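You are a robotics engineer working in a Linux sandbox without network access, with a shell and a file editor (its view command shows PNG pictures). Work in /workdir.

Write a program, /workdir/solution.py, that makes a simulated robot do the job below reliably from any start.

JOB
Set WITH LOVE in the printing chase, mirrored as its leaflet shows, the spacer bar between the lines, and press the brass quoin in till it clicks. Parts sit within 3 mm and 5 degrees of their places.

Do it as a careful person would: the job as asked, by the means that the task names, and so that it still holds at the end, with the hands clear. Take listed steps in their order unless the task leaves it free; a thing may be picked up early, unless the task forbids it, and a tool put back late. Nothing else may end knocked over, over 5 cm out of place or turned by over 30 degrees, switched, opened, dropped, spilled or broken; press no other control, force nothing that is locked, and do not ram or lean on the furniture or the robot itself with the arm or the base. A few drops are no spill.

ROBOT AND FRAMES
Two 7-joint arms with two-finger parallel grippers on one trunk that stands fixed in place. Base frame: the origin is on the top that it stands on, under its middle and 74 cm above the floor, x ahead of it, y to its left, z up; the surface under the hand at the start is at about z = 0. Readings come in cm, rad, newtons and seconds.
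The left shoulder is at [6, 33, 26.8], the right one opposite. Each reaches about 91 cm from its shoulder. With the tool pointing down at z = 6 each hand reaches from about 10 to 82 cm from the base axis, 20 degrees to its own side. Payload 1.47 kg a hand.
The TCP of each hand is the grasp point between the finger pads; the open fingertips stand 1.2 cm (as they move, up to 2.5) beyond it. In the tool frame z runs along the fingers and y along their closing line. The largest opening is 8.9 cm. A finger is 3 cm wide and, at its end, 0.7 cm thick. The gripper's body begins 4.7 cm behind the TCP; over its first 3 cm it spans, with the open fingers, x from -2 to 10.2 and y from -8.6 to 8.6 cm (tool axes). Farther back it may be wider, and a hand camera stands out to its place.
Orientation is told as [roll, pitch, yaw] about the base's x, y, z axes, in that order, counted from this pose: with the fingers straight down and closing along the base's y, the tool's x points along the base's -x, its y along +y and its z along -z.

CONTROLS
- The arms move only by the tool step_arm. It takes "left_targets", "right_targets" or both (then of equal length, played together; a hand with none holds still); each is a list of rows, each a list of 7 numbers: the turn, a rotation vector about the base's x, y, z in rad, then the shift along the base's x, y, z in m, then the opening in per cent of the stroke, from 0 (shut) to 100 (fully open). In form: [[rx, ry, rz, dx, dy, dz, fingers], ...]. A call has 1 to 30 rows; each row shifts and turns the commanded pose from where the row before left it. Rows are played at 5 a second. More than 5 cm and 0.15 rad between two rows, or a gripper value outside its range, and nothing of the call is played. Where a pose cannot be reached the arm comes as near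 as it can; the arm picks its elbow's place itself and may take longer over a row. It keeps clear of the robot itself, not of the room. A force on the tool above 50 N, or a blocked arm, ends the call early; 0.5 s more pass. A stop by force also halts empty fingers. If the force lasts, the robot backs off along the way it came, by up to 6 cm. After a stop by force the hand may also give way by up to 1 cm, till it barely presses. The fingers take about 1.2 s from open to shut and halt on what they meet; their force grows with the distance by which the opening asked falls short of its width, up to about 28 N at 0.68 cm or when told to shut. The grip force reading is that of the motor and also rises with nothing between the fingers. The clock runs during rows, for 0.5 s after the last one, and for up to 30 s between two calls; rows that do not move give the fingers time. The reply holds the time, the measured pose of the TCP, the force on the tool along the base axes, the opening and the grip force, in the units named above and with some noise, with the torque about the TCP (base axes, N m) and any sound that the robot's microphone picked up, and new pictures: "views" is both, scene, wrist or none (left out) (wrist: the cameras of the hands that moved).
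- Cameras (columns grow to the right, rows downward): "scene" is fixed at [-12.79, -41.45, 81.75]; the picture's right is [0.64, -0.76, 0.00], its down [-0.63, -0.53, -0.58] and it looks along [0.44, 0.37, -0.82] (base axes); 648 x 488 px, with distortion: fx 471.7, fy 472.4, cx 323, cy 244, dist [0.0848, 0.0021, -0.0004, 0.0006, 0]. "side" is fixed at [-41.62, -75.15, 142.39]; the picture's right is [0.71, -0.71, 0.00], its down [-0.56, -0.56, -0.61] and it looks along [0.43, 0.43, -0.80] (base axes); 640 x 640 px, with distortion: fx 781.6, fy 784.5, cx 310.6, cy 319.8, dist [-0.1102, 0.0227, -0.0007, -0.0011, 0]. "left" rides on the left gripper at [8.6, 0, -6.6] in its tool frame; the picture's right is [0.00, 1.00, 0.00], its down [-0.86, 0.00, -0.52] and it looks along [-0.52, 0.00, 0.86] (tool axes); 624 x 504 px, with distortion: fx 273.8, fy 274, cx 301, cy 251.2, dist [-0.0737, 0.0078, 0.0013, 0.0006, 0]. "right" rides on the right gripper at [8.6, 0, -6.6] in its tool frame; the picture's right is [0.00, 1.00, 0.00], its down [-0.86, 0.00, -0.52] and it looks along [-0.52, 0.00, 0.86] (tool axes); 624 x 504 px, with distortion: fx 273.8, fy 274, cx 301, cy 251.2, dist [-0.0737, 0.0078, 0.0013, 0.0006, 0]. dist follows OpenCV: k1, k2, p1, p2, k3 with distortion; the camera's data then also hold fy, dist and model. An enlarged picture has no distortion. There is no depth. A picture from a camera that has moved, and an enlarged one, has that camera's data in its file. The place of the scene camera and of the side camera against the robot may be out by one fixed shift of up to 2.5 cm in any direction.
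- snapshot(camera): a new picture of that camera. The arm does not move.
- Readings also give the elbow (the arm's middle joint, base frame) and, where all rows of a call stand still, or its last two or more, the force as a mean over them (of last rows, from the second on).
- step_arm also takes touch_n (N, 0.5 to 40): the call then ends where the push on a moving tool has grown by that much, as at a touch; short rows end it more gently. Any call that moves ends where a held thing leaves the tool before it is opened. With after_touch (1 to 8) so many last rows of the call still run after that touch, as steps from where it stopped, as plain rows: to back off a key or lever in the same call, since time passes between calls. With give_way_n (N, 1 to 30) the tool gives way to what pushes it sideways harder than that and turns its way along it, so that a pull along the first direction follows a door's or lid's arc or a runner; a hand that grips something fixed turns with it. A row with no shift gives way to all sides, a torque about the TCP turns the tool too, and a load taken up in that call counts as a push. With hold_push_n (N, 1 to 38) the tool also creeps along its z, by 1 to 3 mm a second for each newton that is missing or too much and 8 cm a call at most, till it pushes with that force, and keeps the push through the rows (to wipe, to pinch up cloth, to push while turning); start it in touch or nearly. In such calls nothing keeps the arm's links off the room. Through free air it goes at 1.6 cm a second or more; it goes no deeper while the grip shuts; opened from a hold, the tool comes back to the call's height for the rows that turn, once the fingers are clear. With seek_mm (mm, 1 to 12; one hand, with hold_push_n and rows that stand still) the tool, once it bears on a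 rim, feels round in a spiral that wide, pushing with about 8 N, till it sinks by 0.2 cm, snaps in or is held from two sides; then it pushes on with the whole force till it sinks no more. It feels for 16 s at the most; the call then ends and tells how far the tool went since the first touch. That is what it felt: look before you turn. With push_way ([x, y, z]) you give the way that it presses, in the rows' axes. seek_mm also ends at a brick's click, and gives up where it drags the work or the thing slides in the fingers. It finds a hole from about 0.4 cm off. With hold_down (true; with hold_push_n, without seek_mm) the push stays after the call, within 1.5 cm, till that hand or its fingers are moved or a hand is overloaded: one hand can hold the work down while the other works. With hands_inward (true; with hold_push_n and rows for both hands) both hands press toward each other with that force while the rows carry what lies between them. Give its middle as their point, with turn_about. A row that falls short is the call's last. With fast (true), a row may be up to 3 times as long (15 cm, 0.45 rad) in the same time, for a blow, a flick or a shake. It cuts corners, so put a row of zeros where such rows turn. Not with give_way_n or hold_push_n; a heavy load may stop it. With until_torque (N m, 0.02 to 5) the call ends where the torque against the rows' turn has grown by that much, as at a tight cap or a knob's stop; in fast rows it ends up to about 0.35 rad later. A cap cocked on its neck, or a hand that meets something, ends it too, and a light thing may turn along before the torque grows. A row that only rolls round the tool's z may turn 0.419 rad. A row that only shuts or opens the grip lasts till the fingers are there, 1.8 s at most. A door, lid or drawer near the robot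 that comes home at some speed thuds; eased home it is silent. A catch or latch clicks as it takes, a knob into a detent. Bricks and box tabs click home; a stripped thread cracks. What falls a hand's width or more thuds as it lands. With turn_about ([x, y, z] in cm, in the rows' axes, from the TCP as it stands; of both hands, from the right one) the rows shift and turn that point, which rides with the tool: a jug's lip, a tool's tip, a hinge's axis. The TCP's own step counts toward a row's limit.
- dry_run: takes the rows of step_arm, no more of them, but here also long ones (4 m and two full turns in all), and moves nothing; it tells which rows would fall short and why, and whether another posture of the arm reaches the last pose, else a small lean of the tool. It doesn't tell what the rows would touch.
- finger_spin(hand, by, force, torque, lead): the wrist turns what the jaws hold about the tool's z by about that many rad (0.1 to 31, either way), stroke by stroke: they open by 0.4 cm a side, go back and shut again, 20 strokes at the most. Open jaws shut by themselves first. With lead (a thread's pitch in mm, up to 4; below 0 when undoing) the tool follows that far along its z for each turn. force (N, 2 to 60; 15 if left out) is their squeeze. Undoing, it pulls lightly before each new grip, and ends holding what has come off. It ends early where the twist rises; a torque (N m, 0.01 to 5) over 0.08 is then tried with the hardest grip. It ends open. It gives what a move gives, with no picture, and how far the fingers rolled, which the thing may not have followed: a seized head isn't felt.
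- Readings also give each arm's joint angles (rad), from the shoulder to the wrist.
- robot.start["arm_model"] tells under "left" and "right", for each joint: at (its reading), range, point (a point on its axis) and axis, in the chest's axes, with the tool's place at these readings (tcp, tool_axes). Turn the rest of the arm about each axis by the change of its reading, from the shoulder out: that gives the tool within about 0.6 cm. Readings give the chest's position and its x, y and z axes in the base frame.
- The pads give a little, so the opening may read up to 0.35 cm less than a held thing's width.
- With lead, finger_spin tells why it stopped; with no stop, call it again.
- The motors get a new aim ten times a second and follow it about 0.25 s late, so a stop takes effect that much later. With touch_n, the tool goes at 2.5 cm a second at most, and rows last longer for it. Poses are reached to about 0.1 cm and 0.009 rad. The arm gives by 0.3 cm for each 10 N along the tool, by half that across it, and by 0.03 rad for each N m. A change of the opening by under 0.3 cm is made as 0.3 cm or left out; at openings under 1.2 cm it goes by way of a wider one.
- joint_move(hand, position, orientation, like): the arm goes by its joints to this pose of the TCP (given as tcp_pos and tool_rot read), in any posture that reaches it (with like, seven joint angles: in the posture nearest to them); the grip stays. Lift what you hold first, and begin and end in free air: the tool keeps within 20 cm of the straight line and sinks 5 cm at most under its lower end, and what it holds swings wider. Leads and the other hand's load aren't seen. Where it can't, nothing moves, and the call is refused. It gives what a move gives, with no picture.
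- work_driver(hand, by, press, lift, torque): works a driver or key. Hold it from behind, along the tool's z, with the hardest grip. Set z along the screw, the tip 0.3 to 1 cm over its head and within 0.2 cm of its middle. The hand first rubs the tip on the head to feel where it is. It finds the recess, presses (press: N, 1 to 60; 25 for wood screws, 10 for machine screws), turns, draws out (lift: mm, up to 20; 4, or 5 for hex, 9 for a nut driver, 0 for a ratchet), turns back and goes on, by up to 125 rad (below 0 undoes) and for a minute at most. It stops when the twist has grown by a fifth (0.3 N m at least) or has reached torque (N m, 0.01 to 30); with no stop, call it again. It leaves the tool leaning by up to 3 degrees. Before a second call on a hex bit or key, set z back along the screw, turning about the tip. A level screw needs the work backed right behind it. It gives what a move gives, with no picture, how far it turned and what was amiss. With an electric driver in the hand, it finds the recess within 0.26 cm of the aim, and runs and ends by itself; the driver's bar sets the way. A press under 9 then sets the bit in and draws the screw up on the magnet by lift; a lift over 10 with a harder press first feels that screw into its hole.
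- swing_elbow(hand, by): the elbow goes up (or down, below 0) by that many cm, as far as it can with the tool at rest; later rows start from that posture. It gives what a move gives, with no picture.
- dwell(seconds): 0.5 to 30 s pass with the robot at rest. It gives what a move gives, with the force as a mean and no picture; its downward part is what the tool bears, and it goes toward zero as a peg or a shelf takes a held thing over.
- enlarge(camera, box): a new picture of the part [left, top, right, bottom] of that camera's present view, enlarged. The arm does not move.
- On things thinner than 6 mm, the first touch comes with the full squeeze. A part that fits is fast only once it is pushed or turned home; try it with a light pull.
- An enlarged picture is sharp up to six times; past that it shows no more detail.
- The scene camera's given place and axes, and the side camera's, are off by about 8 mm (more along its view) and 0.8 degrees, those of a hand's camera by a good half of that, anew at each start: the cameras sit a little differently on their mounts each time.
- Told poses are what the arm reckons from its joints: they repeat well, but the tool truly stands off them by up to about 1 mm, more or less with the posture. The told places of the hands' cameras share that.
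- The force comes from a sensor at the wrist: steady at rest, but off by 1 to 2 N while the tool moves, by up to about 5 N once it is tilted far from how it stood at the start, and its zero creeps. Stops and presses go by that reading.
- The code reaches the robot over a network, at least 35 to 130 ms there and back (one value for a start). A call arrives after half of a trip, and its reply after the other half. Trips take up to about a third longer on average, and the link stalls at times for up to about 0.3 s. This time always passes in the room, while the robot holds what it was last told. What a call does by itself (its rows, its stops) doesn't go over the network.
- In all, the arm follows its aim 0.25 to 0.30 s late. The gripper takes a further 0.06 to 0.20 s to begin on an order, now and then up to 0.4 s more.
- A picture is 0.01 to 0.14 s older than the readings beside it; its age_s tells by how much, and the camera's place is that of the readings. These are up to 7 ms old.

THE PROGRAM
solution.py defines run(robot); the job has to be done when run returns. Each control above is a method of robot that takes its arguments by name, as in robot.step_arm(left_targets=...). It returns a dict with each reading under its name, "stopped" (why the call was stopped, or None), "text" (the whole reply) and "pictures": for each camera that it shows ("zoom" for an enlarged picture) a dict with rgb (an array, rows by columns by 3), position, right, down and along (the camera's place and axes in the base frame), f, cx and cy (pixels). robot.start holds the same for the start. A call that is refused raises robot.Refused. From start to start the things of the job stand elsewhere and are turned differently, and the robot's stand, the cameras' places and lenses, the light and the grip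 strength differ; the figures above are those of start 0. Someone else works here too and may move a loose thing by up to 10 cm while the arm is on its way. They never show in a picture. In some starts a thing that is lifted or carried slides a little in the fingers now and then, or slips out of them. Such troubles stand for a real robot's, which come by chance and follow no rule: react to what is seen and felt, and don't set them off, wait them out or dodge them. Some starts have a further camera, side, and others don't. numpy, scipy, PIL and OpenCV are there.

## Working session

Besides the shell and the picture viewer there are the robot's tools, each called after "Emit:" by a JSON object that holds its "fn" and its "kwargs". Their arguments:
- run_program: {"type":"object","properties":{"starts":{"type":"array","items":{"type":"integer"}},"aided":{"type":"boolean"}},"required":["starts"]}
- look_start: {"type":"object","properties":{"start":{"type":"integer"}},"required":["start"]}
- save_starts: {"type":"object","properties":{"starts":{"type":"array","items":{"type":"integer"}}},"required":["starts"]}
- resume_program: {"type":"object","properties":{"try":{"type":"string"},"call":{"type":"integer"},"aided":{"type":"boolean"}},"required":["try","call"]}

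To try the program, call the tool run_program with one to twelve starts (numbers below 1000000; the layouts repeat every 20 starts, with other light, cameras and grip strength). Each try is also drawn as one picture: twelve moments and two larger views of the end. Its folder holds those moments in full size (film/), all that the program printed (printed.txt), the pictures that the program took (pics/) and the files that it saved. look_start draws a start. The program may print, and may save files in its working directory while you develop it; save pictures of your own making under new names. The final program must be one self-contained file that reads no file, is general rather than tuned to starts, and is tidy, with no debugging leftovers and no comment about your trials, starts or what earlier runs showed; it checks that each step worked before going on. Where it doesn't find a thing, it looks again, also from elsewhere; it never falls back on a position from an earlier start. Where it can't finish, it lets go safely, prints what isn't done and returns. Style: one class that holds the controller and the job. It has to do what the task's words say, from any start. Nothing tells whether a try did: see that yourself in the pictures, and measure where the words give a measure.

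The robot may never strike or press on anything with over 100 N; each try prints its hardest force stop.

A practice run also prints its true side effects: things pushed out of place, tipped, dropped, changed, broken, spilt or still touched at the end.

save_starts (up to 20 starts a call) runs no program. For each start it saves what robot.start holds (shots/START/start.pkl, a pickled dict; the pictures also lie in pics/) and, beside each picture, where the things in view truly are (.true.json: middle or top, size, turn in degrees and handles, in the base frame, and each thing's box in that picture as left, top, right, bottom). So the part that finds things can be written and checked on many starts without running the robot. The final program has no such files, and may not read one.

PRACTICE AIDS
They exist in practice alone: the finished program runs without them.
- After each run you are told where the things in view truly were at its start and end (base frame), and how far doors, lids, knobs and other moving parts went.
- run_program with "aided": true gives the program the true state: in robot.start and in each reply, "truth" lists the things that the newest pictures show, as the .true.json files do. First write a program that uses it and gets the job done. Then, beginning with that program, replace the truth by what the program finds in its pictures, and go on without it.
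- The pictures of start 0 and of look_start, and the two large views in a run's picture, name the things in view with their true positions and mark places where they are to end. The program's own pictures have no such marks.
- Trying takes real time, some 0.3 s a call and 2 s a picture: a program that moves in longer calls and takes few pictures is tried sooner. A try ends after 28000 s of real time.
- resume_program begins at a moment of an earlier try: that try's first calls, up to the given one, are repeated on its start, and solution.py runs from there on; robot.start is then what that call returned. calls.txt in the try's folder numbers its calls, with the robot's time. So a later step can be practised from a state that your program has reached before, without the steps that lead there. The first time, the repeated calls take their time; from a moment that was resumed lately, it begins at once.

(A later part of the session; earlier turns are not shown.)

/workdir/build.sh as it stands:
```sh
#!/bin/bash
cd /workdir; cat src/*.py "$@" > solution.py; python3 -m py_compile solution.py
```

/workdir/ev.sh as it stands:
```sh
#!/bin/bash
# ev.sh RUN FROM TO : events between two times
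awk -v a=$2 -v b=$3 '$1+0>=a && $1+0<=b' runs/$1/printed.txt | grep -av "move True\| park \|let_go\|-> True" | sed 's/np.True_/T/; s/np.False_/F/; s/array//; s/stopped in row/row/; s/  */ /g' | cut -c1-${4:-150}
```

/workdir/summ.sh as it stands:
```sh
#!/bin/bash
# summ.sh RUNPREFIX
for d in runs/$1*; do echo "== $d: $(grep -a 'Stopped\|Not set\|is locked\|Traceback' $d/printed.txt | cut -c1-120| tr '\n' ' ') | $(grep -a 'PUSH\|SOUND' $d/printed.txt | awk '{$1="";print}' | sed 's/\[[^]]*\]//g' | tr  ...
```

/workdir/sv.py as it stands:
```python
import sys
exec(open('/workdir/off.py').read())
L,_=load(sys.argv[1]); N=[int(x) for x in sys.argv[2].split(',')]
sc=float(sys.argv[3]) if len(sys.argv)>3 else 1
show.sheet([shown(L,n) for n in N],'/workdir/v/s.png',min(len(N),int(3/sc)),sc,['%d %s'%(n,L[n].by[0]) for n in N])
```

Emit:
{"fn": "resume_program", "kwargs": {"try": "018_start427", "call": 354, "aided": true}}

```text
start 427: the program ran to its end; ended at 722 s after 152 calls; force stops 0; side effects: none; picture: runs/019_start427/film.png
truly, at the start (base frame, cm): wooden w letter middle [33.6, 34.5, 1.8], turned 115.0 degrees; wooden i letter middle [45.8, -15.0, 1.2], turned -64.0 degrees; wooden t letter middle [28.5, -34.0, 1.2], turned -53.0 degrees; wooden h letter middle [23.4, 23.9, 1.8], turned -163.0 degrees; wooden l letter middle [11.9, -21.2, 1.2], turned 150.0 degrees; wooden o letter middle [16.7, 7.7, 1.2], turned -117.0 degrees; wooden v letter middle [33.2, -25.0, 1.8], turned 4.0 degrees; wooden e letter middle [46.3, 16.6, 1.3], turned -3.0 degrees; brown spacer bar middle [40.0, -19.0, 1.3], turned -90.0 degrees; brass spring quoin middle [40.0, 25.0, 1.6], turned 0.0 degrees; greeting leaflet middle [59.2, 0.6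, 13.3], turned -89.0 degrees; iron printing chase middle [30.0, 3.0, 1.5], turned -90.0 degrees; type project board middle [32.0, 3.0, 0.3], turned -90.0 degrees; wooden u letter middle [25.0, -19.3, 1.8], turned -88.0 degrees; wooden y letter middle [25.0, 32.1, 1.8], turned -89.0 degrees; tea towel middle [39.5, -68.6, 1.6], its own corners [[37.0, -61.3, 0.1], [26.7, -70.9, 0.1], [51.2, -73.9, 0.4], [44.3, -57.1, 0.2]], 28% lying open
truly, at the end (base frame, cm): wooden w letter middle [32.5, -1.2, 2.5], turned -90.0 degrees; wooden i letter middle [32.5, 1.5, 2.5], turned -90.0 degrees; wooden t letter middle [32.5, 3.6, 2.5], turned -90.0 degrees; wooden h letter middle [32.5, 6.3, 2.5], turned -90.0 degrees; wooden l letter middle [33.0, -16.1, 1.8], turned -180.0 degrees; wooden o letter middle [16.7, 7.7, 1.2], turned -117.0 degrees; wooden v letter middle [33.2, -25.0, 1.8], turned 4.0 degrees; wooden e letter middle [46.3, 16.6, 1.3], turned -3.0 degrees; brown spacer bar middle [30.1, 2.3, 2.0], turned 90.0 degrees; brass spring quoin middle [40.0, 25.0, 1.6], turned 0.0 degrees; tea towel middle [39.5, -68.6, 1.6], its own corners [[37.0, -61.3, 0.1], [26.7, -70.9, 0.1], [51.2, -73.9, 0.4], [44.3, -57.1, 0.2]], 28% lying open; wooden y letter middle [25.0, 32.1, 1.8], turned -89.0 degrees; sealed card blank case middle [59.0, 76.0, 4.7], turned -93.0 degrees; wooden u letter middle [25.0, -19.3, 1.8], turned -88.0 degrees
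```

```bash
cd /workdir && ./ev.sh $(ls runs | tail -1) 0 2000 | grep -av "recheck #.* off\|chase #" | head -60
```

```text
 516.8 advance spacer
 516.8 survey [29.91 3.01 0. ] 35 28 0.00
 529.4 note #10 <spacer [28.63 -1.05 2.94] yaw 105.6 tilt 88.3> share 1.00
 529.4 DRY l rows 21 turn 3.8 at [30.67 23.12 9.24] 17: joint 4 at its end (1 is at the shoulder); short by 1.1 
 529.4 plan <spacer [28.63 -1.05 2.94] yaw 105.6 tilt 88.3> (left, <aim1 open 2.4 gap 0.28 grip [0.02 2.91 0. ]>, [32.93 22.01 6.01] yaw 89.9 tilt 90.
 555.5 held #17 True (T, ([ 0.02, 0.04, -0.06, 0.12, -0.27, -0.4 ])) open 1.41
 555.5 set_aside left [32.93 22.01 6.01] yaw 89.9 tilt 90.0
 561.7 held #18 True (T, ([-0.18, 0.07, -0.01, 0.01, 0.07, -0.02])) open 1.41
 567.6 move False row 12 (left hand at [-22.17 2.79 6.17] miss [-0.01 -0.01 0.25 0. 0. 0. ] F [-0.3, 0.3, 1.4] open 1.41
 573.6 advance spacer
 573.6 plan <spacer [32.91 22.09 6.01] yaw 153.1 tilt 90.0> (left, <aim2 open 3.2 gap 0.54 grip [-1.93 0. 2.18]>, [32.94 31.01 1.3 ] yaw -90.0 tilt 0.
 593.2 held #24 True (T, ([ 0.07, 0.09, 0.53, -0.02, 3.37, -0.55])) open 1.6
 593.2 set_aside left [32.94 31.01 1.3 ] yaw -90.0 tilt 0.0
 601.6 held #25 True (T, ([ 0.39, -0.1 , -0.06, 0.12, 3.63, -0.28])) open 1.6
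 613.9 advance spacer
 613.9 plan <spacer [32.9 30.73 1.3 ] yaw -90.8 tilt 0.0> (left, <aim3 open 3.2 gap 0.55 grip [0. 0. 2.25]>, [30.15 2.15 1.98] yaw -89.9 tilt 0.2)
 628.9 held #31 True (T, ([-0.04, -0.06, -0.08, 0.03, -0.15, -0.12])) open 1.6
 628.9 set_in left [0. 0. 0.] yaw 0.0 tilt 0.0
 634.1 held #32 True (T, ([ 0.02, 0.02, -0.02, -0.03, -0.17, -0.07])) open 1.6
 650.2 advance spacer
 650.2 push_spacer left
 664.0 review left
 664.0 overlook left
 667.8 advance L
 676.7 DRY r rows 6 turn 0.9 at [ 11.84 -21.18 8.6 ] 4: the arm would meet the robot's body; short by 3.8 cm and 
 676.7 DRY r rows 7 turn 2.3 at [ 11.84 -21.18 8.6 ] 5: joint 2, 4 at its end (1 is at the shoulder); short by 3. 
 676.7 DRY l rows 8 turn 3.3 at [ 11.84 -21.18 8.6 ] 6: the arm would meet the other arm; short by 6.5 cm and 0.0 
 676.7 DRY l rows 6 turn 0.2 at [ 11.84 -21.18 8.6 ] 4: the arm would meet the other arm; short by 7.1 cm and 0.0 
 676.7 DRY r rows 13 turn 8.7 at [ 14.35 -21.18 8.6 ] 10: joint 2, 4 at its end (1 is at the shoulder); short by 0 
 676.7 DRY r rows 6 turn 0.7 at [ 11.84 -21.18 8.6 ] 4: joint 2, 4 at its end (1 is at the shoulder); short by 2. 
 676.7 DRY r rows 6 turn 0.9 at [ 11.84 -21.18 8.6 ] 4: the arm would meet the robot's body; short by 3.8 cm and 
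 676.7 DRY r rows 7 turn 2.3 at [ 11.84 -21.18 8.6 ] 5: joint 2, 4 at its end (1 is at the shoulder); short by 3. 
 676.7 plan <L [ 11.84 -21.18 1.16] yaw 150.4 tilt 0.0> (right, <aim0 open 3.9 gap 0.71 grip [ 0. -0.71 2.29]>, [ 32.89 -15.99 1.77] yaw -180.0 tilt 0
 699.1 held #48 True (T, ([ 0.01, -0.03, -0.12, 0.27, 0.01, 0.11])) open 2.27
 699.1 set_aside right [ 32.89 -15.99 1.77] yaw -180.0 tilt 0.0
 703.3 held #49 True (T, ([-0.03, -0.03, 0.03, -0.18, -0.1 , 0.06])) open 2.27
 708.2 move False row 12 (right han at [18.17 2.73 4.01] miss [-0.01 -0.01 0.21 0. 0. 0. ] F [0.8, 0.7, 0.8] open 2.27
Stopped: dev stop.
Not set: L, O, V, E, quoin - the quoin is not locked.
cpu 38 views 52
 
```

```bash
cd /workdir && ./build.sh devlog.py
```

```text
(no output)
```

Emit:
{"fn": "run_program", "kwargs": {"starts": [504,507,515,517,519,502,508,509,510,511]}}

```text
start 504: the program ran to its end; ended at 837 s after 693 calls; force stops 0; side effects: none; picture: runs/020_start504/film.png
truly, at the start (base frame, cm): wooden w letter middle [33.8, 28.2, 1.8], turned -57.0 degrees; wooden i letter middle [47.9, 3.8, 1.2], turned 136.0 degrees; wooden t letter middle [45.2, -21.7, 1.5], turned 137.0 degrees; wooden h letter middle [38.7, 40.9, 1.2], turned 63.0 degrees; wooden l letter middle [13.8, -24.5, 1.2], turned 107.0 degrees; wooden o letter middle [18.8, 21.8, 1.5], turned -171.0 degrees; wooden v letter middle [22.8, -9.9, 1.8], turned 1.0 degrees; wooden e letter middle [45.8, 11.2, 1.5], turned -59.0 degrees; brown spacer bar middle [40.0, -19.0, 1.3], turned -90.0 degrees; brass spring quoin middle [41.7, 24.0, 1.3], turned -167.0 degrees; iron printing chase middle [30.0, 3.0, 1.5], turned -90.0 degrees; type project board middle [32.0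, 3.0, 0.3], turned -90.0 degrees; greeting leaflet middle [61.5, -0.2, 13.3], turned -90.0 degrees; wooden u letter middle [25.0, -19.3, 1.8], turned -88.0 degrees; tea towel middle [39.5, -68.6, 1.6], its own corners [[37.0, -61.3, 0.1], [26.7, -70.9, 0.1], [51.2, -73.9, 0.4], [44.3, -57.1, 0.2]], 28% lying open; wooden y letter middle [25.0, 32.1, 1.8], turned -89.0 degrees
truly, at the end (base frame, cm): wooden w letter middle [32.5, -1.2, 2.5], turned -90.0 degrees; wooden i letter middle [32.5, 1.5, 2.5], turned 90.0 degrees; wooden t letter middle [32.5, 3.5, 2.5], turned -90.0 degrees; wooden h letter middle [32.5, 6.2, 2.5], turned -90.0 degrees; wooden l letter middle [27.7, -2.1, 2.5], turned -90.0 degrees; wooden o letter middle [27.7, 0.6, 2.5], turned -90.0 degrees; wooden v letter middle [27.7, 3.6, 2.5], turned -90.0 degrees; wooden e letter middle [27.6, 6.3, 2.5], turned -90.0 degrees; brown spacer bar middle [30.1, 2.2, 2.0], turned -90.0 degrees; brass spring quoin middle [30.0, 8.4, 2.3], turned 90.0 degrees; tea towel middle [39.5, -68.6, 1.6], its own corners [[37.0, -61.3, 0.1], [26.7, -70.9, 0.1], [51.2, -73.9, 0.4], [44.3, -57.1, 0.2]], 28% lying open; wooden y letter middle [25.0, 32.1, 1.8], turned -89.0 degrees; sealed card blank case middle [59.0, 76.0, 4.7], turned -93.0 degrees; wooden u letter middle [25.0, -19.3, 1.8], turned -88.0 degrees

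start 507: the program ran to its end; ended at 744 s after 541 calls; force stops 0; side effects: none; picture: runs/020_start507/film.png
truly, at the start (base frame, cm): wooden w letter middle [33.6, 34.5, 1.8], turned 115.0 degrees; wooden i letter middle [45.8, -15.0, 1.2], turned -64.0 degrees; wooden t letter middle [28.5, -34.0, 1.2], turned -53.0 degrees; wooden h letter middle [23.4, 23.9, 1.8], turned -163.0 degrees; wooden l letter middle [11.9, -21.2, 1.2], turned 151.0 degrees; wooden o letter middle [16.7, 7.7, 1.2], turned -117.0 degrees; wooden v letter middle [33.2, -25.0, 1.8], turned 4.0 degrees; wooden e letter middle [46.2, 16.6, 1.3], turned -3.0 degrees; brown spacer bar middle [40.0, -19.0, 1.3], turned -90.0 degrees; brass spring quoin middle [40.0, 25.0, 1.6], turned 0.0 degrees; greeting leaflet middle [59.2, 0.6, 13.3], turned -89.0 degrees; iron printing chase middle [30.0, 3.0, 1.5], turned -90.0 degrees; type project board middle [32.0, 3.0, 0.3], turned -90.0 degrees; tea towel middle [39.5, -68.6, 1.6], its own corners [[37.0, -61.3, 0.1], [26.7, -70.9, 0.1], [51.2, -73.9, 0.4], [44.3, -57.0, 0.2]], 28% lying open; wooden u letter middle [25.0, -19.3, 1.8], turned -88.0 degrees; wooden y letter middle [25.0, 32.1, 1.8], turned -89.0 degrees
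truly, at the end (base frame, cm): wooden w letter middle [32.5, -1.2, 2.5], turned -90.0 degrees; wooden i letter middle [32.5, 1.5, 2.5], turned -90.0 degrees; wooden t letter middle [32.5, 3.5, 2.5], turned -90.0 degrees; wooden h letter middle [32.5, 6.2, 2.5], turned -90.0 degrees; wooden l letter middle [27.6, -2.0, 2.5], turned -90.0 degrees; wooden o letter middle [27.6, 0.6, 2.5], turned -90.0 degrees; wooden v letter middle [27.6, 3.6, 2.5], turned -90.0 degrees; wooden e letter middle [27.7, 6.4, 2.5], turned -90.0 degrees; brown spacer bar middle [30.1, 2.2, 2.0], turned -90.0 degrees; brass spring quoin middle [30.0, 8.4, 2.3], turned -90.0 degrees; tea towel middle [39.5, -68.6, 1.6], its own corners [[37.0, -61.3, 0.1], [26.7, -70.9, 0.1], [51.2, -73.9, 0.4], [44.3, -57.0, 0.2]], 28% lying open; wooden y letter middle [25.0, 32.1, 1.8], turned -89.0 degrees; sealed card blank case middle [59.0, 76.0, 4.7], turned -93.0 degrees; wooden u letter middle [25.0, -19.3, 1.8], turned -88.0 degrees

start 515: the program ran to its end; ended at 689 s after 558 calls; force stops 0; side effects: none; picture: runs/020_start515/film.png
truly, at the start (base frame, cm): wooden w letter middle [35.3, 37.0, 1.6], turned 137.0 degrees; wooden i letter middle [41.0, 0.8, 1.8], turned -59.0 degrees; wooden t letter middle [29.9, -29.1, 1.8], turned 37.0 degrees; wooden h letter middle [30.5, 27.6, 1.8], turned -112.0 degrees; wooden l letter middle [6.1, -21.6, 1.2], turned 125.0 degrees; wooden o letter middle [22.6, 18.9, 1.8], turned 179.0 degrees; wooden v letter middle [19.4, -4.3, 1.6], turned -74.0 degrees; wooden e letter middle [41.2, 11.3, 1.8], turned 23.0 degrees; brown spacer bar middle [41.3, -20.0, 1.3], turned -148.0 degrees; brass spring quoin middle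 [40.0, 25.0, 1.6], turned 0.0 degrees; greeting leaflet middle [59.5, 9.8, 13.3], turned -96.0 degrees; type project board middle [32.0, 3.0, 0.3], turned -90.0 degrees; iron printing chase middle [30.0, 3.0, 1.5], turned -90.0 degrees; wooden u letter middle [25.0, -19.3, 1.8], turned -88.0 degrees; wooden y letter middle [25.0, 32.1, 1.8], turned -89.0 degrees
truly, at the end (base frame, cm): wooden w letter middle [32.5, -1.2, 2.5], turned -90.0 degrees; wooden i letter middle [32.5, 1.5, 2.5], turned -90.0 degrees; wooden t letter middle [32.5, 3.5, 2.5], turned -90.0 degrees; wooden h letter middle [32.5, 6.2, 2.5], turned 90.0 degrees; wooden l letter middle [27.7, -2.0, 2.5], turned -90.0 degrees; wooden o letter middle [27.7, 0.6, 2.5], turned 90.0 degrees; wooden v letter middle [27.7, 3.6, 2.5], turned -90.0 degrees; wooden e letter middle [27.6, 6.4, 2.5], turned -90.0 degrees; brown spacer bar middle [30.1, 2.2, 2.0], turned -90.0 degrees; brass spring quoin middle [30.0, 8.4, 2.3], turned -90.0 degrees; tea towel middle [39.5, -68.6, 1.6], its own corners [[37.0, -61.3, 0.1], [26.7, -70.9, 0.1], [51.2, -73.9, 0.4], [44.3, -57.0, 0.2]], 28% lying open; wooden y letter middle [25.0, 32.1, 1.8], turned -89.0 degrees; sealed card blank case middle [59.0, 76.0, 4.7], turned -93.0 degrees; wooden u letter middle [25.0, -19.3, 1.8], turned -88.0 degrees

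start 517: the program ran to its end; ended at 729 s after 530 calls; force stops 0; side effects: none; picture: runs/020_start517/film.png
truly, at the start (base frame, cm): wooden w letter middle [19.5, 22.3, 1.7], turned -11.0 degrees; wooden i letter middle [42.9, -8.2, 1.8], turned -90.0 degrees; wooden t letter middle [20.3, -4.0, 1.8], turned -170.0 degrees; wooden h letter middle [31.8, 33.9, 1.8], turned -5.0 degrees; wooden l letter middle [28.0, -29.0, 1.8], turned -155.0 degrees; wooden o letter middle [16.5, 4.2, 1.2], turned -78.0 degrees; wooden v letter middle [34.0, -31.2, 1.5], turned -89.0 degrees; wooden e letter middle [40.8, 5.6, 1.8], turned -78.0 degrees; brown spacer bar middle [41.4, -20.0, 1.3], turned -23.0 degrees; brass spring quoin middle [40.0, 25.0, 1.6], turned 0.0 degrees; greeting leaflet middle [57.3, 6.9, 13.3], turned -93.0 degrees; type project board middle [32.0, 3.0, 0.3], turned -90.0 degrees; iron printing chase middle [30.0, 3.0, 1.5], turned -90.0 degrees; tea towel middle [39.5, -68.6, 1.6], its own corners [[37.0, -61.3, 0.1], [26.7, -70.9, 0.1], [51.2, -73.9, 0.4], [44.3, -57.1, 0.2]], 28% lying open; wooden u letter middle [25.0, -19.3, 1.8], turned -88.0 degrees; wooden y letter middle [25.0, 32.1, 1.8], turned -89.0 degrees
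truly, at the end (base frame, cm): wooden w letter middle [32.5, -1.2, 2.5], turned -90.0 degrees; wooden i letter middle [32.5, 1.5, 2.5], turned 90.0 degrees; wooden t letter middle [32.5, 3.5, 2.5], turned -90.0 degrees; wooden h letter middle [32.5, 6.2, 2.5], turned -90.0 degrees; wooden l letter middle [27.7, -2.0, 2.5], turned -90.0 degrees; wooden o letter middle [27.7, 0.6, 2.5], turned -90.0 degrees; wooden v letter middle [27.7, 3.6, 2.5], turned -90.0 degrees; wooden e letter middle [27.7, 6.4, 2.5], turned -90.0 degrees; brown spacer bar middle [30.1, 2.2, 2.0], turned -90.0 degrees; brass spring quoin middle [30.0, 8.4, 2.3], turned -91.0 degrees; tea towel middle [39.5, -68.6, 1.6], its own corners [[37.0, -61.3, 0.1], [26.7, -70.9, 0.1], [51.2, -73.9, 0.4], [44.3, -57.1, 0.2]], 28% lying open; wooden y letter middle [25.0, 32.1, 1.8], turned -89.0 degrees; sealed card blank case middle [59.0, 76.0, 4.7], turned -93.0 degrees; wooden u letter middle [25.0, -19.3, 1.8], turned -88.0 degrees

start 519: the program ran to its end; ended at 642 s after 520 calls; force stops 0; side effects: none; picture: runs/020_start519/film.png
truly, at the start (base frame, cm): wooden w letter middle [30.4, 18.0, 1.8], turned 75.0 degrees; wooden i letter middle [43.7, -23.7, 1.8], turned 161.0 degrees; wooden t letter middle [28.5, -38.9, 1.2], turned -62.0 degrees; wooden h letter middle [19.1, -9.7, 1.6], turned 15.0 degrees; wooden l letter middle [13.6, -25.4, 1.2], turned 21.0 degrees; wooden o letter middle [18.9, 9.3, 1.6], turned 54.0 degrees; wooden v letter middle [44.8, -32.2, 1.6], turned -58.0 degrees; wooden e letter middle [43.4, 4.2, 1.8], turned 25.0 degrees; brown spacer bar middle [38.4, -25.9, 1.3], turned -108.0 degrees; brass spring quoin middle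 [40.0, 20.0, 1.6], turned 0.0 degrees; iron printing chase middle [30.0, -2.0, 1.5], turned -90.0 degrees; type project board middle [32.0, -2.0, 0.3], turned -90.0 degrees; greeting leaflet middle [60.9, 5.7, 13.3], turned -92.0 degrees; wooden u letter middle [25.0, -24.3, 1.8], turned -88.0 degrees; tea towel middle [39.5, -73.6, 1.6], its own corners [[37.0, -66.3, 0.1], [26.7, -75.9, 0.1], [51.2, -78.9, 0.4], [44.3, -62.1, 0.2]], 28% lying open; wooden y letter middle [25.0, 27.1, 1.8], turned -89.0 degrees
truly, at the end (base frame, cm): wooden w letter middle [32.5, -6.2, 2.5], turned -90.0 degrees; wooden i letter middle [32.5, -3.5, 2.5], turned 90.0 degrees; wooden t letter middle [32.5, -1.5, 2.5], turned -90.0 degrees; wooden h letter middle [32.5, 1.2, 2.5], turned 90.0 degrees; wooden l letter middle [27.6, -7.1, 2.5], turned -90.0 degrees; wooden o letter middle [27.6, -4.4, 2.5], turned 90.0 degrees; wooden v letter middle [27.6, -1.4, 2.5], turned -90.0 degrees; wooden e letter middle [27.7, 1.3, 2.5], turned -90.0 degrees; brown spacer bar middle [30.1, -2.8, 2.0], turned -90.0 degrees; brass spring quoin middle [30.0, 3.4, 2.3], turned -90.0 degrees; tea towel middle [39.5, -73.6, 1.6], its own corners [[37.0, -66.3, 0.1], [26.7, -75.9, 0.1], [51.2, -78.9, 0.4], [44.3, -62.1, 0.2]], 28% lying open; sealed card blank case middle [59.0, 71.0, 4.7], turned -93.0 degrees; wooden y letter middle [25.0, 27.1, 1.8], turned -89.0 degrees; wooden u letter middle [25.0, -24.3, 1.8], turned -88.0 degrees

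start 502: the program ran to its end; ended at 728 s after 593 calls; force stops 0; side effects: none; picture: runs/020_start502/film.png
truly, at the start (base frame, cm): wooden w letter middle [26.0, 27.0, 1.8], turned -51.0 degrees; wooden i letter middle [36.5, -9.6, 1.8], turned 102.0 degrees; wooden t letter middle [20.0, -12.5, 1.8], turned -86.0 degrees; wooden h letter middle [29.1, 35.8, 1.8], turned 45.0 degrees; wooden l letter middle [17.8, -28.4, 1.8], turned -22.0 degrees; wooden o letter middle [15.8, 17.6, 1.8], turned 140.0 degrees; wooden v letter middle [26.9, -26.2, 1.8], turned 100.0 degrees; wooden e letter middle [39.8, 13.9, 1.6], turned -105.0 degrees; brown spacer bar middle [35.0, -19.0, 1.3], turned -90.0 degrees; brass spring quoin middle [35.0, 25.0, 1.6], turned 0.0 degrees; greeting leaflet middle [53.9, -3.5, 13.3], turned -92.0 degrees; type project board middle [27.0, 3.0, 0.3], turned -90.0 degrees; iron printing chase middle [25.0, 3.0, 1.5], turned -90.0 degrees; wooden u letter middle [20.0, -19.3, 1.8], turned -88.0 degrees; tea towel middle [34.5, -68.6, 1.6], its own corners [[32.0, -61.3, 0.1], [21.7, -70.9, 0.1], [46.2, -73.9, 0.4], [39.3, -57.0, 0.2]], 28% lying open
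truly, at the end (base frame, cm): wooden w letter middle [27.5, -1.2, 2.5], turned -90.0 degrees; wooden i letter middle [27.5, 1.5, 2.5], turned 90.0 degrees; wooden t letter middle [27.5, 3.5, 2.5], turned -90.0 degrees; wooden h letter middle [27.5, 6.2, 2.5], turned -90.0 degrees; wooden l letter middle [22.6, -2.0, 2.5], turned -90.0 degrees; wooden o letter middle [22.6, 0.6, 2.5], turned -90.0 degrees; wooden v letter middle [22.6, 3.6, 2.5], turned -90.0 degrees; wooden e letter middle [22.7, 6.4, 2.5], turned -90.0 degrees; brown spacer bar middle [25.1, 2.2, 2.0], turned -90.0 degrees; brass spring quoin middle [25.0, 8.4, 2.3], turned -90.0 degrees; tea towel middle [34.5, -68.6, 1.6], its own corners [[32.0, -61.3, 0.1], [21.7, -70.9, 0.1], [46.2, -73.9, 0.4], [39.3, -57.0, 0.2]], 28% lying open; sealed card blank case middle [54.0, 76.0, 4.7], turned -93.0 degrees; wooden y letter middle [20.0, 32.1, 1.8], turned -89.0 degrees; wooden u letter middle [20.0, -19.3, 1.8], turned -88.0 degrees

start 508: the program ran to its end; ended at 668 s after 483 calls; force stops 0; side effects: none; picture: runs/020_start508/film.png
truly, at the start (base frame, cm): wooden w letter middle [33.3, 44.9, 1.8], turned -99.0 degrees; wooden i letter middle [32.9, -3.2, 1.8], turned 82.0 degrees; wooden t letter middle [29.6, -20.8, 1.6], turned -158.0 degrees; wooden h letter middle [31.9, 27.4, 1.8], turned -44.0 degrees; wooden l letter middle [19.6, -9.0, 1.7], turned 102.0 degrees; wooden o letter middle [21.2, 30.5, 1.8], turned -22.0 degrees; wooden v letter middle [36.6, -19.3, 1.8], turned -151.0 degrees; wooden e letter middle [44.8, 4.4, 1.6], turned 124.0 degrees; brown spacer bar middle [40.0, -9.0, 1.3], turned -90.0 degrees; brass spring quoin middle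 [40.0, 35.0, 1.6], turned 0.0 degrees; greeting leaflet middle [58.4, 8.8, 13.3], turned -89.0 degrees; type project board middle [32.0, 13.0, 0.3], turned -90.0 degrees; iron printing chase middle [30.0, 13.0, 1.5], turned -90.0 degrees; wooden u letter middle [25.0, -9.3, 1.8], turned -88.0 degrees; wooden y letter middle [25.0, 42.1, 1.8], turned -89.0 degrees
truly, at the end (base frame, cm): wooden w letter middle [32.5, 8.8, 2.5], turned -90.0 degrees; wooden i letter middle [32.5, 11.5, 2.5], turned 90.0 degrees; wooden t letter middle [32.5, 13.5, 2.5], turned -90.0 degrees; wooden h letter middle [32.5, 16.2, 2.5], turned -90.0 degrees; wooden l letter middle [27.7, 8.0, 2.5], turned -90.0 degrees; wooden o letter middle [27.6, 10.6, 2.5], turned 90.0 degrees; wooden v letter middle [27.6, 13.6, 2.5], turned -90.0 degrees; wooden e letter middle [27.6, 16.4, 2.5], turned -90.0 degrees; brown spacer bar middle [30.1, 12.2, 2.0], turned -90.0 degrees; brass spring quoin middle [30.0, 18.4, 2.3], turned -90.0 degrees; tea towel middle [39.5, -58.6, 1.6], its own corners [[37.0, -51.3, 0.1], [26.7, -60.9, 0.1], [51.2, -63.9, 0.4], [44.3, -47.0, 0.2]], 28% lying open; wooden y letter middle [25.0, 42.1, 1.8], turned -89.0 degrees; sealed card blank case middle [59.0, 86.0, 4.7], turned -93.0 degrees

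start 509: the program ran to its end; ended at 688 s after 506 calls; force stops 0; side effects: none; picture: runs/020_start509/film.png
truly, at the start (base frame, cm): wooden w letter middle [40.8, 33.7, 1.8], turned 158.0 degrees; wooden i letter middle [43.5, 11.7, 1.8], turned 29.0 degrees; wooden t letter middle [19.1, -6.6, 1.6], turned -164.0 degrees; wooden h letter middle [31.4, 35.6, 1.8], turned 96.0 degrees; wooden l letter middle [19.6, -28.7, 1.7], turned 39.0 degrees; wooden o letter middle [16.8, 14.0, 1.2], turned 115.0 degrees; wooden v letter middle [30.6, -9.8, 1.8], turned 158.0 degrees; wooden e letter middle [37.8, 16.0, 1.8], turned 28.0 degrees; brown spacer bar middle [40.0, -19.0, 1.3], turned -90.0 degrees; brass spring quoin middle [40.0, 25.0, 1.6], turned 0.0 degrees; iron printing chase middle [30.0, 3.0, 1.5], turned -90.0 degrees; greeting leaflet middle [59.5, 0.7, 13.3], turned -91.0 degrees; type project board middle [32.0, 3.0, 0.3], turned -90.0 degrees; wooden u letter middle [25.0, -19.3, 1.8], turned -88.0 degrees; wooden y letter middle [25.0, 32.1, 1.8], turned -89.0 degrees
truly, at the end (base frame, cm): wooden w letter middle [32.5, -1.2, 2.5], turned -90.0 degrees; wooden i letter middle [32.5, 1.5, 2.5], turned -90.0 degrees; wooden t letter middle [32.5, 3.5, 2.5], turned -90.0 degrees; wooden h letter middle [32.5, 6.2, 2.5], turned -90.0 degrees; wooden l letter middle [27.7, -2.0, 2.5], turned -90.0 degrees; wooden o letter middle [27.7, 0.6, 2.5], turned 90.0 degrees; wooden v letter middle [27.7, 3.6, 2.5], turned -90.0 degrees; wooden e letter middle [27.7, 6.4, 2.5], turned -90.0 degrees; brown spacer bar middle [30.1, 2.2, 2.0], turned -90.0 degrees; brass spring quoin middle [30.0, 8.4, 2.3], turned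 -91.0 degrees; tea towel middle [39.5, -68.6, 1.6], its own corners [[37.0, -61.3, 0.1], [26.7, -70.9, 0.1], [51.2, -73.9, 0.4], [44.3, -57.0, 0.2]], 28% lying open; wooden y letter middle [25.0, 32.1, 1.8], turned -89.0 degrees; sealed card blank case middle [59.0, 76.0, 4.7], turned -93.0 degrees; wooden u letter middle [25.0, -19.3, 1.8], turned -88.0 degrees

start 510: the program ran to its end; ended at 616 s after 464 calls; force stops 0; side effects: none; picture: runs/020_start510/film.png
truly, at the start (base frame, cm): wooden w letter middle [42.8, 39.4, 1.2], turned -167.0 degrees; wooden i letter middle [43.4, -5.4, 1.8], turned 99.0 degrees; wooden t letter middle [20.3, -11.2, 1.8], turned -170.0 degrees; wooden h letter middle [30.7, 17.0, 1.8], turned -137.0 degrees; wooden l letter middle [23.1, -28.9, 1.8], turned -136.0 degrees; wooden o letter middle [22.5, 20.6, 1.8], turned -175.0 degrees; wooden v letter middle [29.4, -29.1, 1.8], turned -117.0 degrees; wooden e letter middle [41.4, 4.6, 1.8], turned -133.0 degrees; brown spacer bar middle [40.0, -19.0, 1.3], turned -90.0 degrees; brass spring quoin middle [40.0, 25.0, 1.6], turned 0.0 degrees; iron printing chase middle [30.0, 3.0, 1.5], turned -90.0 degrees; greeting leaflet middle [58.3, -3.2, 13.3], turned -87.0 degrees; type project board middle [32.0, 3.0, 0.3], turned -90.0 degrees; wooden u letter middle [25.0, -19.3, 1.8], turned -88.0 degrees; wooden y letter middle [25.0, 32.1, 1.8], turned -89.0 degrees
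truly, at the end (base frame, cm): wooden w letter middle [32.5, -1.2, 2.5], turned -90.0 degrees; wooden i letter middle [32.5, 1.5, 2.5], turned 90.0 degrees; wooden t letter middle [32.4, 3.5, 2.5], turned -90.0 degrees; wooden h letter middle [32.5, 6.2, 2.5], turned 90.0 degrees; wooden l letter middle [27.6, -2.0, 2.5], turned -90.0 degrees; wooden o letter middle [27.6, 0.6, 2.5], turned 90.0 degrees; wooden v letter middle [27.6, 3.6, 2.5], turned -90.0 degrees; wooden e letter middle [27.6, 6.4, 2.5], turned -90.0 degrees; brown spacer bar middle [30.0, 2.2, 2.0], turned -90.0 degrees; brass spring quoin middle [30.0, 8.4, 2.3], turned -90.0 degrees; tea towel middle [39.5, -68.6, 1.6], its own corners [[37.0, -61.3, 0.1], [26.7, -70.9, 0.1], [51.2, -73.9, 0.4], [44.3, -57.0, 0.2]], 28% lying open; wooden y letter middle [25.0, 32.1, 1.8], turned -89.0 degrees; sealed card blank case middle [59.0, 76.0, 4.7], turned -93.0 degrees; wooden u letter middle [25.0, -19.3, 1.8], turned -88.0 degrees

start 511: the program ran to its end; ended at 806 s after 583 calls; force stops 0; side effects: none; picture: runs/020_start511/film.png
truly, at the start (base frame, cm): wooden w letter middle [29.3, 29.5, 1.8], turned 38.0 degrees; wooden i letter middle [40.4, 14.9, 1.8], turned -20.0 degrees; wooden t letter middle [31.9, -2.4, 1.8], turned -64.0 degrees; wooden h letter middle [21.5, 35.3, 1.8], turned -110.0 degrees; wooden l letter middle [28.8, -14.4, 1.8], turned 143.0 degrees; wooden o letter middle [18.7, 21.3, 1.5], turned -166.0 degrees; wooden v letter middle [33.1, -20.4, 1.7], turned -55.0 degrees; wooden e letter middle [44.8, 26.2, 1.6], turned -173.0 degrees; brown spacer bar middle [40.0, -9.0, 1.3], turned -90.0 degrees; brass spring quoin middle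 [40.0, 35.0, 1.6], turned 0.0 degrees; iron printing chase middle [30.0, 13.0, 1.5], turned -90.0 degrees; wooden u letter middle [25.0, -9.3, 1.8], turned -88.0 degrees; type project board middle [32.0, 13.0, 0.3], turned -90.0 degrees; greeting leaflet middle [58.6, 4.6, 13.3], turned -90.0 degrees; wooden y letter middle [25.0, 42.1, 1.8], turned -89.0 degrees
truly, at the end (base frame, cm): wooden w letter middle [32.5, 8.8, 2.5], turned -90.0 degrees; wooden i letter middle [32.5, 11.5, 2.5], turned -90.0 degrees; wooden t letter middle [32.5, 13.5, 2.5], turned -90.0 degrees; wooden h letter middle [32.5, 16.2, 2.5], turned -90.0 degrees; wooden l letter middle [27.6, 8.0, 2.5], turned -90.0 degrees; wooden o letter middle [27.7, 10.6, 2.5], turned 90.0 degrees; wooden v letter middle [27.7, 13.6, 2.5], turned -90.0 degrees; wooden e letter middle [27.7, 16.4, 2.5], turned -90.0 degrees; brown spacer bar middle [30.1, 12.2, 2.0], turned -90.0 degrees; brass spring quoin middle [30.0, 18.4, 2.3], turned -90.0 degrees; tea towel middle [39.5, -58.6, 1.6], its own corners [[37.0, -51.3, 0.1], [26.7, -60.9, 0.1], [51.2, -63.9, 0.4], [44.3, -47.0, 0.2]], 28% lying open; wooden y letter middle [25.0, 42.1, 1.8], turned -89.0 degrees; sealed card blank case middle [59.0, 86.0, 4.7], turned -93.0 degrees
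```

```bash
cd /workdir && ./summ.sh 020
```

```text
== runs/020_start502: WITH LOVE is set and the quoin is locked.  |  PUSH 15   snap;
   adv: W I T H spacer spacer L L O O V E E quoin   set_in False: 1 overlook: 2 lost: 0 left: 0
== runs/020_start504: WITH LOVE is set and the quoin is locked.  |  PUSH 15   snap;
   adv: W I T T T H spacer spacer L L O O V E quoin quoin   set_in False: 0 overlook: 2 lost: 1 left: 0
== runs/020_start507: WITH LOVE is set and the quoin is locked.  |  PUSH 15   snap;
   adv: W I T H spacer spacer L L O V E E E quoin   set_in False: 0 overlook: 2 lost: 1 left: 0
== runs/020_start508: WITH LOVE is set and the quoin is locked.  |  PUSH 15   snap;
   adv: W I T H spacer spacer L O V E E quoin   set_in False: 0 overlook: 2 lost: 0 left: 0
== runs/020_start509: WITH LOVE is set and the quoin is locked.  |  PUSH 15   snap;
   adv: W I T H spacer spacer L L O V E quoin   set_in False: 0 overlook: 2 lost: 0 left: 0
== runs/020_start510: WITH LOVE is set and the quoin is locked.  |  PUSH 15   snap;
   adv: W I T H spacer spacer L O V E quoin   set_in False: 0 overlook: 2 lost: 0 left: 0
== runs/020_start511: WITH LOVE is set and the quoin is locked.  |  PUSH 15   snap;
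   adv: W W I T H spacer spacer L O O O V E E quoin   set_in False: 0 overlook: 3 lost: 2 left: 0
== runs/020_start515: WITH LOVE is set and the quoin is locked.  |  PUSH 15   snap;
   adv: W I T H spacer spacer L L O V E quoin   set_in False: 0 overlook: 2 lost: 0 left: 0
== runs/020_start517: WITH LOVE is set and the quoin is locked.  |  PUSH 15   snap;
   adv: W W I I T H spacer spacer L O V E quoin spacer   set_in False: 0 overlook: 3 lost: 1 left: 0
== runs/020_start519: WITH LOVE is set and the quoin is locked.  |  PUSH 15   snap;
   adv: W I T H spacer spacer L L O V E quoin   set_in False: 0 overlook: 2 lost: 0 left: 0
```

```bash
cd /workdir && awk '/advance quoin/{f=1} f' runs/020_start517/printed.txt | grep -av "move True\| park " | sed 's/np.True_/T/; s/array//; s/  */ /g' | cut -c1-130 | tail -52 | head -48; echo; grep -a -B8 -e '-> False' runs/020_start502/printed.txt | sed 's/np.True_/T/; s/array//; s/  */ /g' | cut -c1-160
```

```text
 644.1 chase #151 True [29.93 2.88 0.03] yaw -90.0 tilt 0.1
 654.7 move False stopped in row 5 (left hand) at [-6.74 0.06 4.23] miss [-0.01 0.07 0.13 0. 0. 0. ] F [0.2, 1.1, 0.2] open 7.88
 655.9 let_go left
 660.6 chase #152 True [29.96 2.87 -0.02] yaw -90.0 tilt 0.1
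 660.6 recheck #153 H off [-0.01 -0.01 0. 0.08 -0.05 0. ]
 660.6 recheck #154 E off [-0.06 0.01 -0.01 0.08 -0.05 -0.05]
 660.6 recheck #155 quoin off [-0.05 0.03 -0. 0.08 -0.05 -0.4 ]
 660.6 -> True
 660.6 press_quoin
 667.5 move False stopped in row 7 (left hand) at [-6.42 0.01 5.86] miss [ 0.02 -0.03 0.64 -0.39 0.09 -0.21] F [0.3, 0.5, 0.7] ope
 667.5 PUSH 15 [30.0, 9.26, 5.77] [-3.2, 6.3, 16.3] snap
 671.4 review left
 671.4 overlook left
 673.8 chase #157 True [29.96 2.9 -0.03] yaw -90.0 tilt 0.2
 673.8 chase #158 True [29.96 2.9 -0.03] yaw -90.0 tilt 0.2
 673.8 recheck #159 W off [-0.01 -0.01 0.01 0.23 0.01 0.15]
 673.8 recheck #160 I off [-0. -0.02 0.01 0.23 0.01 -0.04]
 673.8 recheck #161 T off [ 0.01 -0.02 0.01 0.23 0.01 -0.01]
 673.8 recheck #162 H off [-0.03 -0.01 0.01 0.23 0.01 0.24]
 673.8 recheck #163 spacer off [-0.37 0. 0. 0.23 0.01 -0.23]
 673.8 recheck #164 L off [-0.02 0.02 -0.01 0.23 0.01 -0.11]
 673.8 recheck #165 O off [-0.01 0.02 -0.01 0.23 0.01 -0.09]
 673.8 recheck #166 V off [-0. 0.02 -0.01 0.23 0.01 -0.16]
 673.8 recheck #167 E off [-0.04 0.02 -0.01 0.23 0.01 -0.18]
 673.8 recheck #168 quoin off [-0.01 -0.04 0. 0.23 -0.14 -0.61]
 673.8 review right
 673.8 overlook right
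 689.4 chase #170 True [30.01 3.02 -0.01] yaw -90.1 tilt 0.1
 689.4 chase #171 True [30.02 3.02 -0.01] yaw -90.1 tilt 0.0
 689.4 recheck #172 W off [-0. 0.02 -0. -0.02 0.03 0.12]
 689.4 recheck #173 I off [ 0.01 0.01 -0. -0.02 0.03 -0. ]
 689.4 recheck #174 T off [ 0.02 0. -0. -0.02 0.03 -0.01]
 689.4 recheck #175 H off [ 0.03 0.01 0. -0.02 0.03 -0.05]
 689.4 recheck #176 spacer off [-0.25 0.02 -0. -0.02 0.03 -0.08]
 689.4 recheck #177 L off [ 0.02 0.03 -0. -0.02 0.03 0.18]
 689.4 recheck #178 O off [ 0. 0.04 -0. -0.02 0.03 -0.07]
 689.4 recheck #179 V off [ 0.01 0.04 0. -0.02 0.03 -0.09]
 689.4 recheck #180 E off [ 0.03 0.04 0. -0.01 0.03 -0.13]
 689.4 recheck #181 quoin off [-0.02 0.02 0. -0.02 0.03 -0.63]
 689.4 advance spacer
 711.4 plan <quoin [30.05 8.49 2.29] yaw -90.7 tilt 0.0> (left, <aim0 open 8.9 gap 0.24 grip [-1.2 0. 1.94]>, [33. 22.04 1.6 ] yaw
 718.0 chase #183 True [29.96 2.92 0.03] yaw -90.0 tilt 0.2
 718.0 recheck #184 I off [ 0.01 0.01 -0. -0.02 0.03 -0. ]
 718.0 recheck #185 T off [ 0.03 -0.01 0.01 0.09 0.04 -0.02]
 718.0 recheck #186 H off [0.04 0. 0.02 0.13 0.18 0.02]
 718.0 recheck #187 spacer off [ 0.07 0. -0. 0.13 0.18 -0.1 ]
 718.0 recheck #188 V off [ 0.03 0.04 -0. 0.13 0.18 -0.19]
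 718.0 recheck #189 E off [ 0.03 0.03 0.01 0.13 0.18 -0.16]

 463.8 travel failed right [22.36 1.42 8.53] yaw 90.0 tilt 0.1
 463.8 held #117 True (np.False_, ([0., 0., 0., 0., 0., 0.])) open 3.19
 463.8 DRY r rows 5 turn 0.9 at [15.5 17.76 8.6 ] 1: the arm would meet the other arm; short by 1.4 cm and 0.0 | other
 463.8 travel failed right [22.36 1.42 8.53] yaw 90.0 tilt 0.1
 463.8 held #118 True (np.False_, ([0., 0., 0., 0., 0., 0.])) open 3.19
 463.8 DRY r rows 5 turn 0.9 at [15.5 17.76 8.6 ] 1: the arm would meet the other arm; short by 1.4 cm and 0.0 | other
 463.8 travel failed right [22.36 1.42 8.53] yaw 90.0 tilt 0.1
 463.8 held #119 True (np.False_, ([0., 0., 0., 0., 0., 0.])) open 3.19
 463.8 -> False
```

View /workdir/runs/020_start517/film.png

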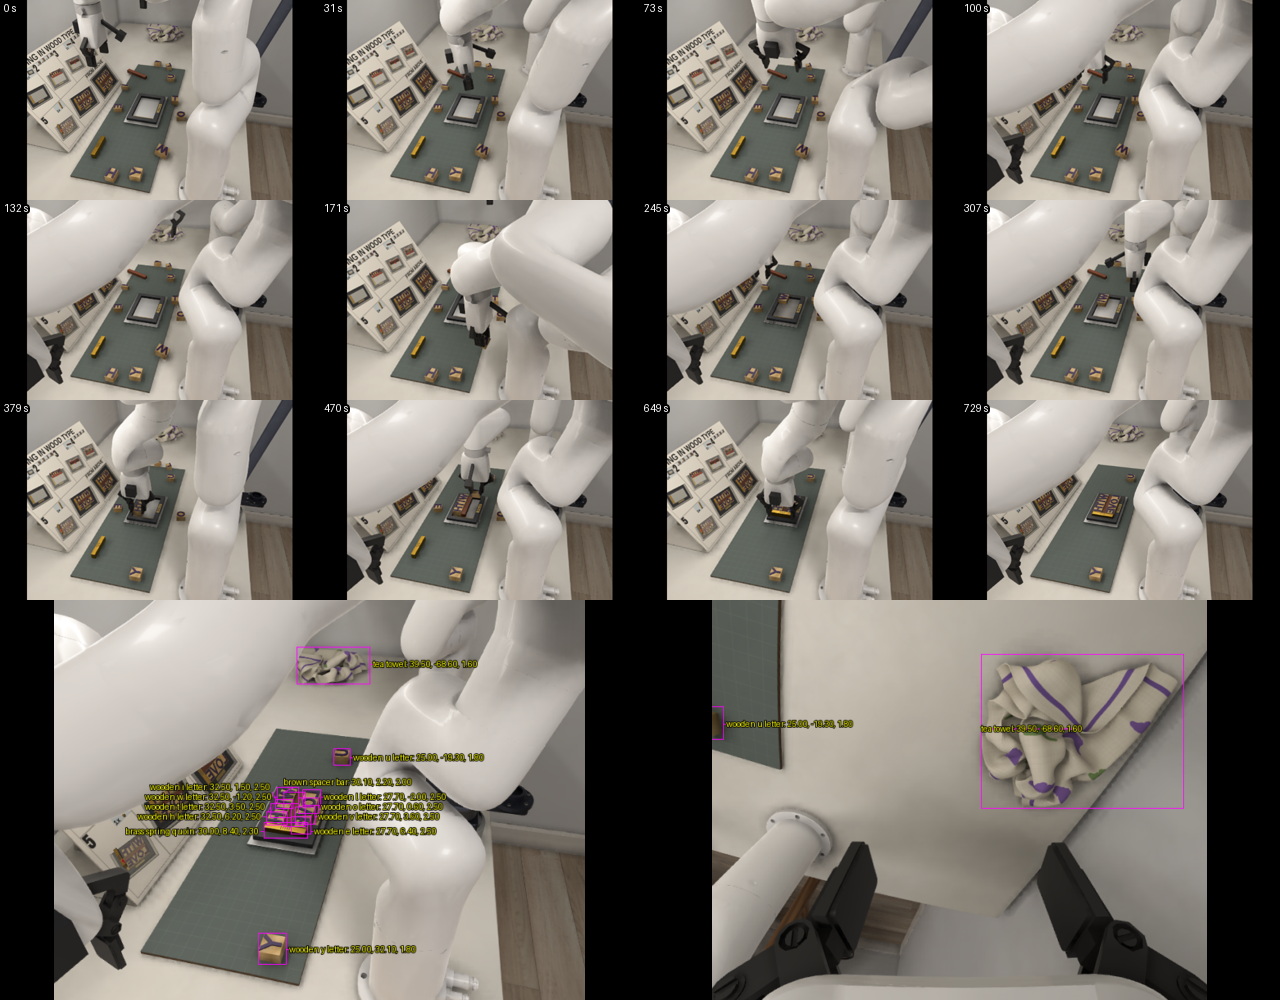

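```bash
cd /workdir && cat runs/020_*/printed.txt runs/013_*/printed.txt | grep -a "spacer off" | sed 's/.*\[ *//' | awk '{x=$1; if (x<-0.2||x>0.2) c++; n++; h[sprintf("%.1f",x)]++} END{print c,n; for(k in h) printf "%s:%d ",k,h[k]; print ""}'; python sv.py 020_start517 163,176 0.8; ./ev.sh 020_start502 425 520 | grep -av "recheck #.* off\|chase #" | head -40
```

```text
2 81
-0.0:11 -0.1:11 -0.2:4 -0.4:1 0.0:40 0.1:13 0.2:1 
 436.8 advance O
 436.8 DRY l rows 6 turn 0.9 at [15.61 17.85 8.6 ] 4: the arm would meet the robot's body; short by 1.9 cm and | other
 436.8 DRY l rows 6 turn 0.9 at [16.09 17.44 8.6 ] 4: the arm would meet the robot's body; short by 0.7 cm and | other
 436.8 DRY l rows 7 turn 2.3 at [16.09 17.44 8.6 ] 5: the arm would meet the robot's body; short by 5.9 cm and | other
 436.8 DRY l rows 7 turn 2.3 at [15.61 17.85 8.6 ] 5: the arm would meet the robot's body; short by 6.3 cm and 
 447.7 plan <O [15.85 17.65 1.76] yaw 139.8 tilt 0.0> (right, <aim3 open 4.8 gap 0.80 grip [ 0.32 -0. 2.84]>, [22.71 0.71 2.49] yaw 90.0 tilt 0.1)
 455.9 move False at [-14.85 -9.51 10.55] miss [ 0.09 0.08 3.02 0.07 0.09 -0.03] F [0.0, 0.4, 1.0] open 4.87
 463.8 move False at [-14.69 -9.63 7.14] miss [ 0.04 0. -1.39 0. 0. -0.11] F [-0.1, 0.1, 0.5] open 3.19
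 463.8 held #115 True (F, ([0., 0., 0., 0., 0., 0.])) open 3.19
 463.8 set_in right [0. 0. 0.] yaw 180.0 tilt 0.0
 463.8 DRY r rows 5 turn 0.9 at [15.5 17.76 8.6 ] 1: the arm would meet the other arm; short by 1.4 cm and 0.0 | other
 463.8 travel failed right [22.36 1.42 8.53] yaw 90.0 tilt 0.1
 463.8 held #116 True (F, ([0., 0., 0., 0., 0., 0.])) open 3.19
 463.8 DRY r rows 5 turn 0.9 at [15.5 17.76 8.6 ] 1: the arm would meet the other arm; short by 1.4 cm and 0.0 | other
 463.8 travel failed right [22.36 1.42 8.53] yaw 90.0 tilt 0.1
 463.8 held #117 True (F, ([0., 0., 0., 0., 0., 0.])) open 3.19
 463.8 DRY r rows 5 turn 0.9 at [15.5 17.76 8.6 ] 1: the arm would meet the other arm; short by 1.4 cm and 0.0 | other
 463.8 travel failed right [22.36 1.42 8.53] yaw 90.0 tilt 0.1
 463.8 held #118 True (F, ([0., 0., 0., 0., 0., 0.])) open 3.19
 463.8 DRY r rows 5 turn 0.9 at [15.5 17.76 8.6 ] 1: the arm would meet the other arm; short by 1.4 cm and 0.0 | other
 463.8 travel failed right [22.36 1.42 8.53] yaw 90.0 tilt 0.1
 463.8 held #119 True (F, ([0., 0., 0., 0., 0., 0.])) open 3.19
 463.8 -> False
 463.8 set_aside right
 463.8 DRY r rows 5 turn 0.9 at [15.5 17.76 8.6 ] 1: the arm would meet the other arm; short by 1.4 cm and 0.0 | other
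 463.8 travel failed right [ 28.07 -15.65 8.6 ] yaw 90.0 tilt 0.0
 463.8 DRY r rows 6 turn 1.7 at [15.5 17.76 8.6 ] 1: the arm would meet the other arm; short by 1.4 cm and 0.0 | other
 463.8 travel failed right [ 28.3 -15.74 8.6 ] yaw 45.4 tilt 0.0
 463.8 DRY r rows 7 turn 2.4 at [15.5 17.76 8.6 ] 1: the arm would meet the other arm; short by 1.4 cm and 0.0 | other
 463.8 travel failed right [ 28.39 -15.97 8.6 ] yaw 0.1 tilt 0.0
 463.8 DRY r rows 5 turn 0.1 at [15.5 17.76 8.6 ] 1: the arm would meet the other arm; short by 1.4 cm and 0.0 | other
 463.8 travel failed right [ 27.85 -15.74 8.6 ] yaw 134.2 tilt 0.0
 463.8 DRY r rows 7 turn 3.2 at [15.5 17.76 8.6 ] 1: the arm would meet the other arm; short by 1.4 cm and 0.0 | other
 463.8 travel failed right [ 28.3 -16.19 8.6 ] yaw -43.5 tilt 0.0
 463.8 DRY r rows 8 turn 4.0 at [15.5 17.76 8.6 ] 1: the arm would meet the other arm; short by 1.4 cm and 0.0 | other
 463.8 travel failed right [ 28.08 -16.29 8.6 ] yaw -89.3 tilt 0.0
 463.8 DRY r rows 5 turn 0.7 at [15.5 17.76 8.6 ] 1: the arm would meet the other arm; short by 1.4 cm and 0.0 | other
 463.8 travel failed right [ 27.75 -15.97 8.6 ] yaw 180.0 tilt 0.0
 463.8 DRY r rows 6 turn 1.5 at [15.5 17.76 8.6 ] 1: the arm would meet the other arm; short by 1.4 cm and 0.0 | other
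 463.8 travel failed right [ 27.85 -16.2 8.6 ] yaw -135.1 tilt 0.0
```

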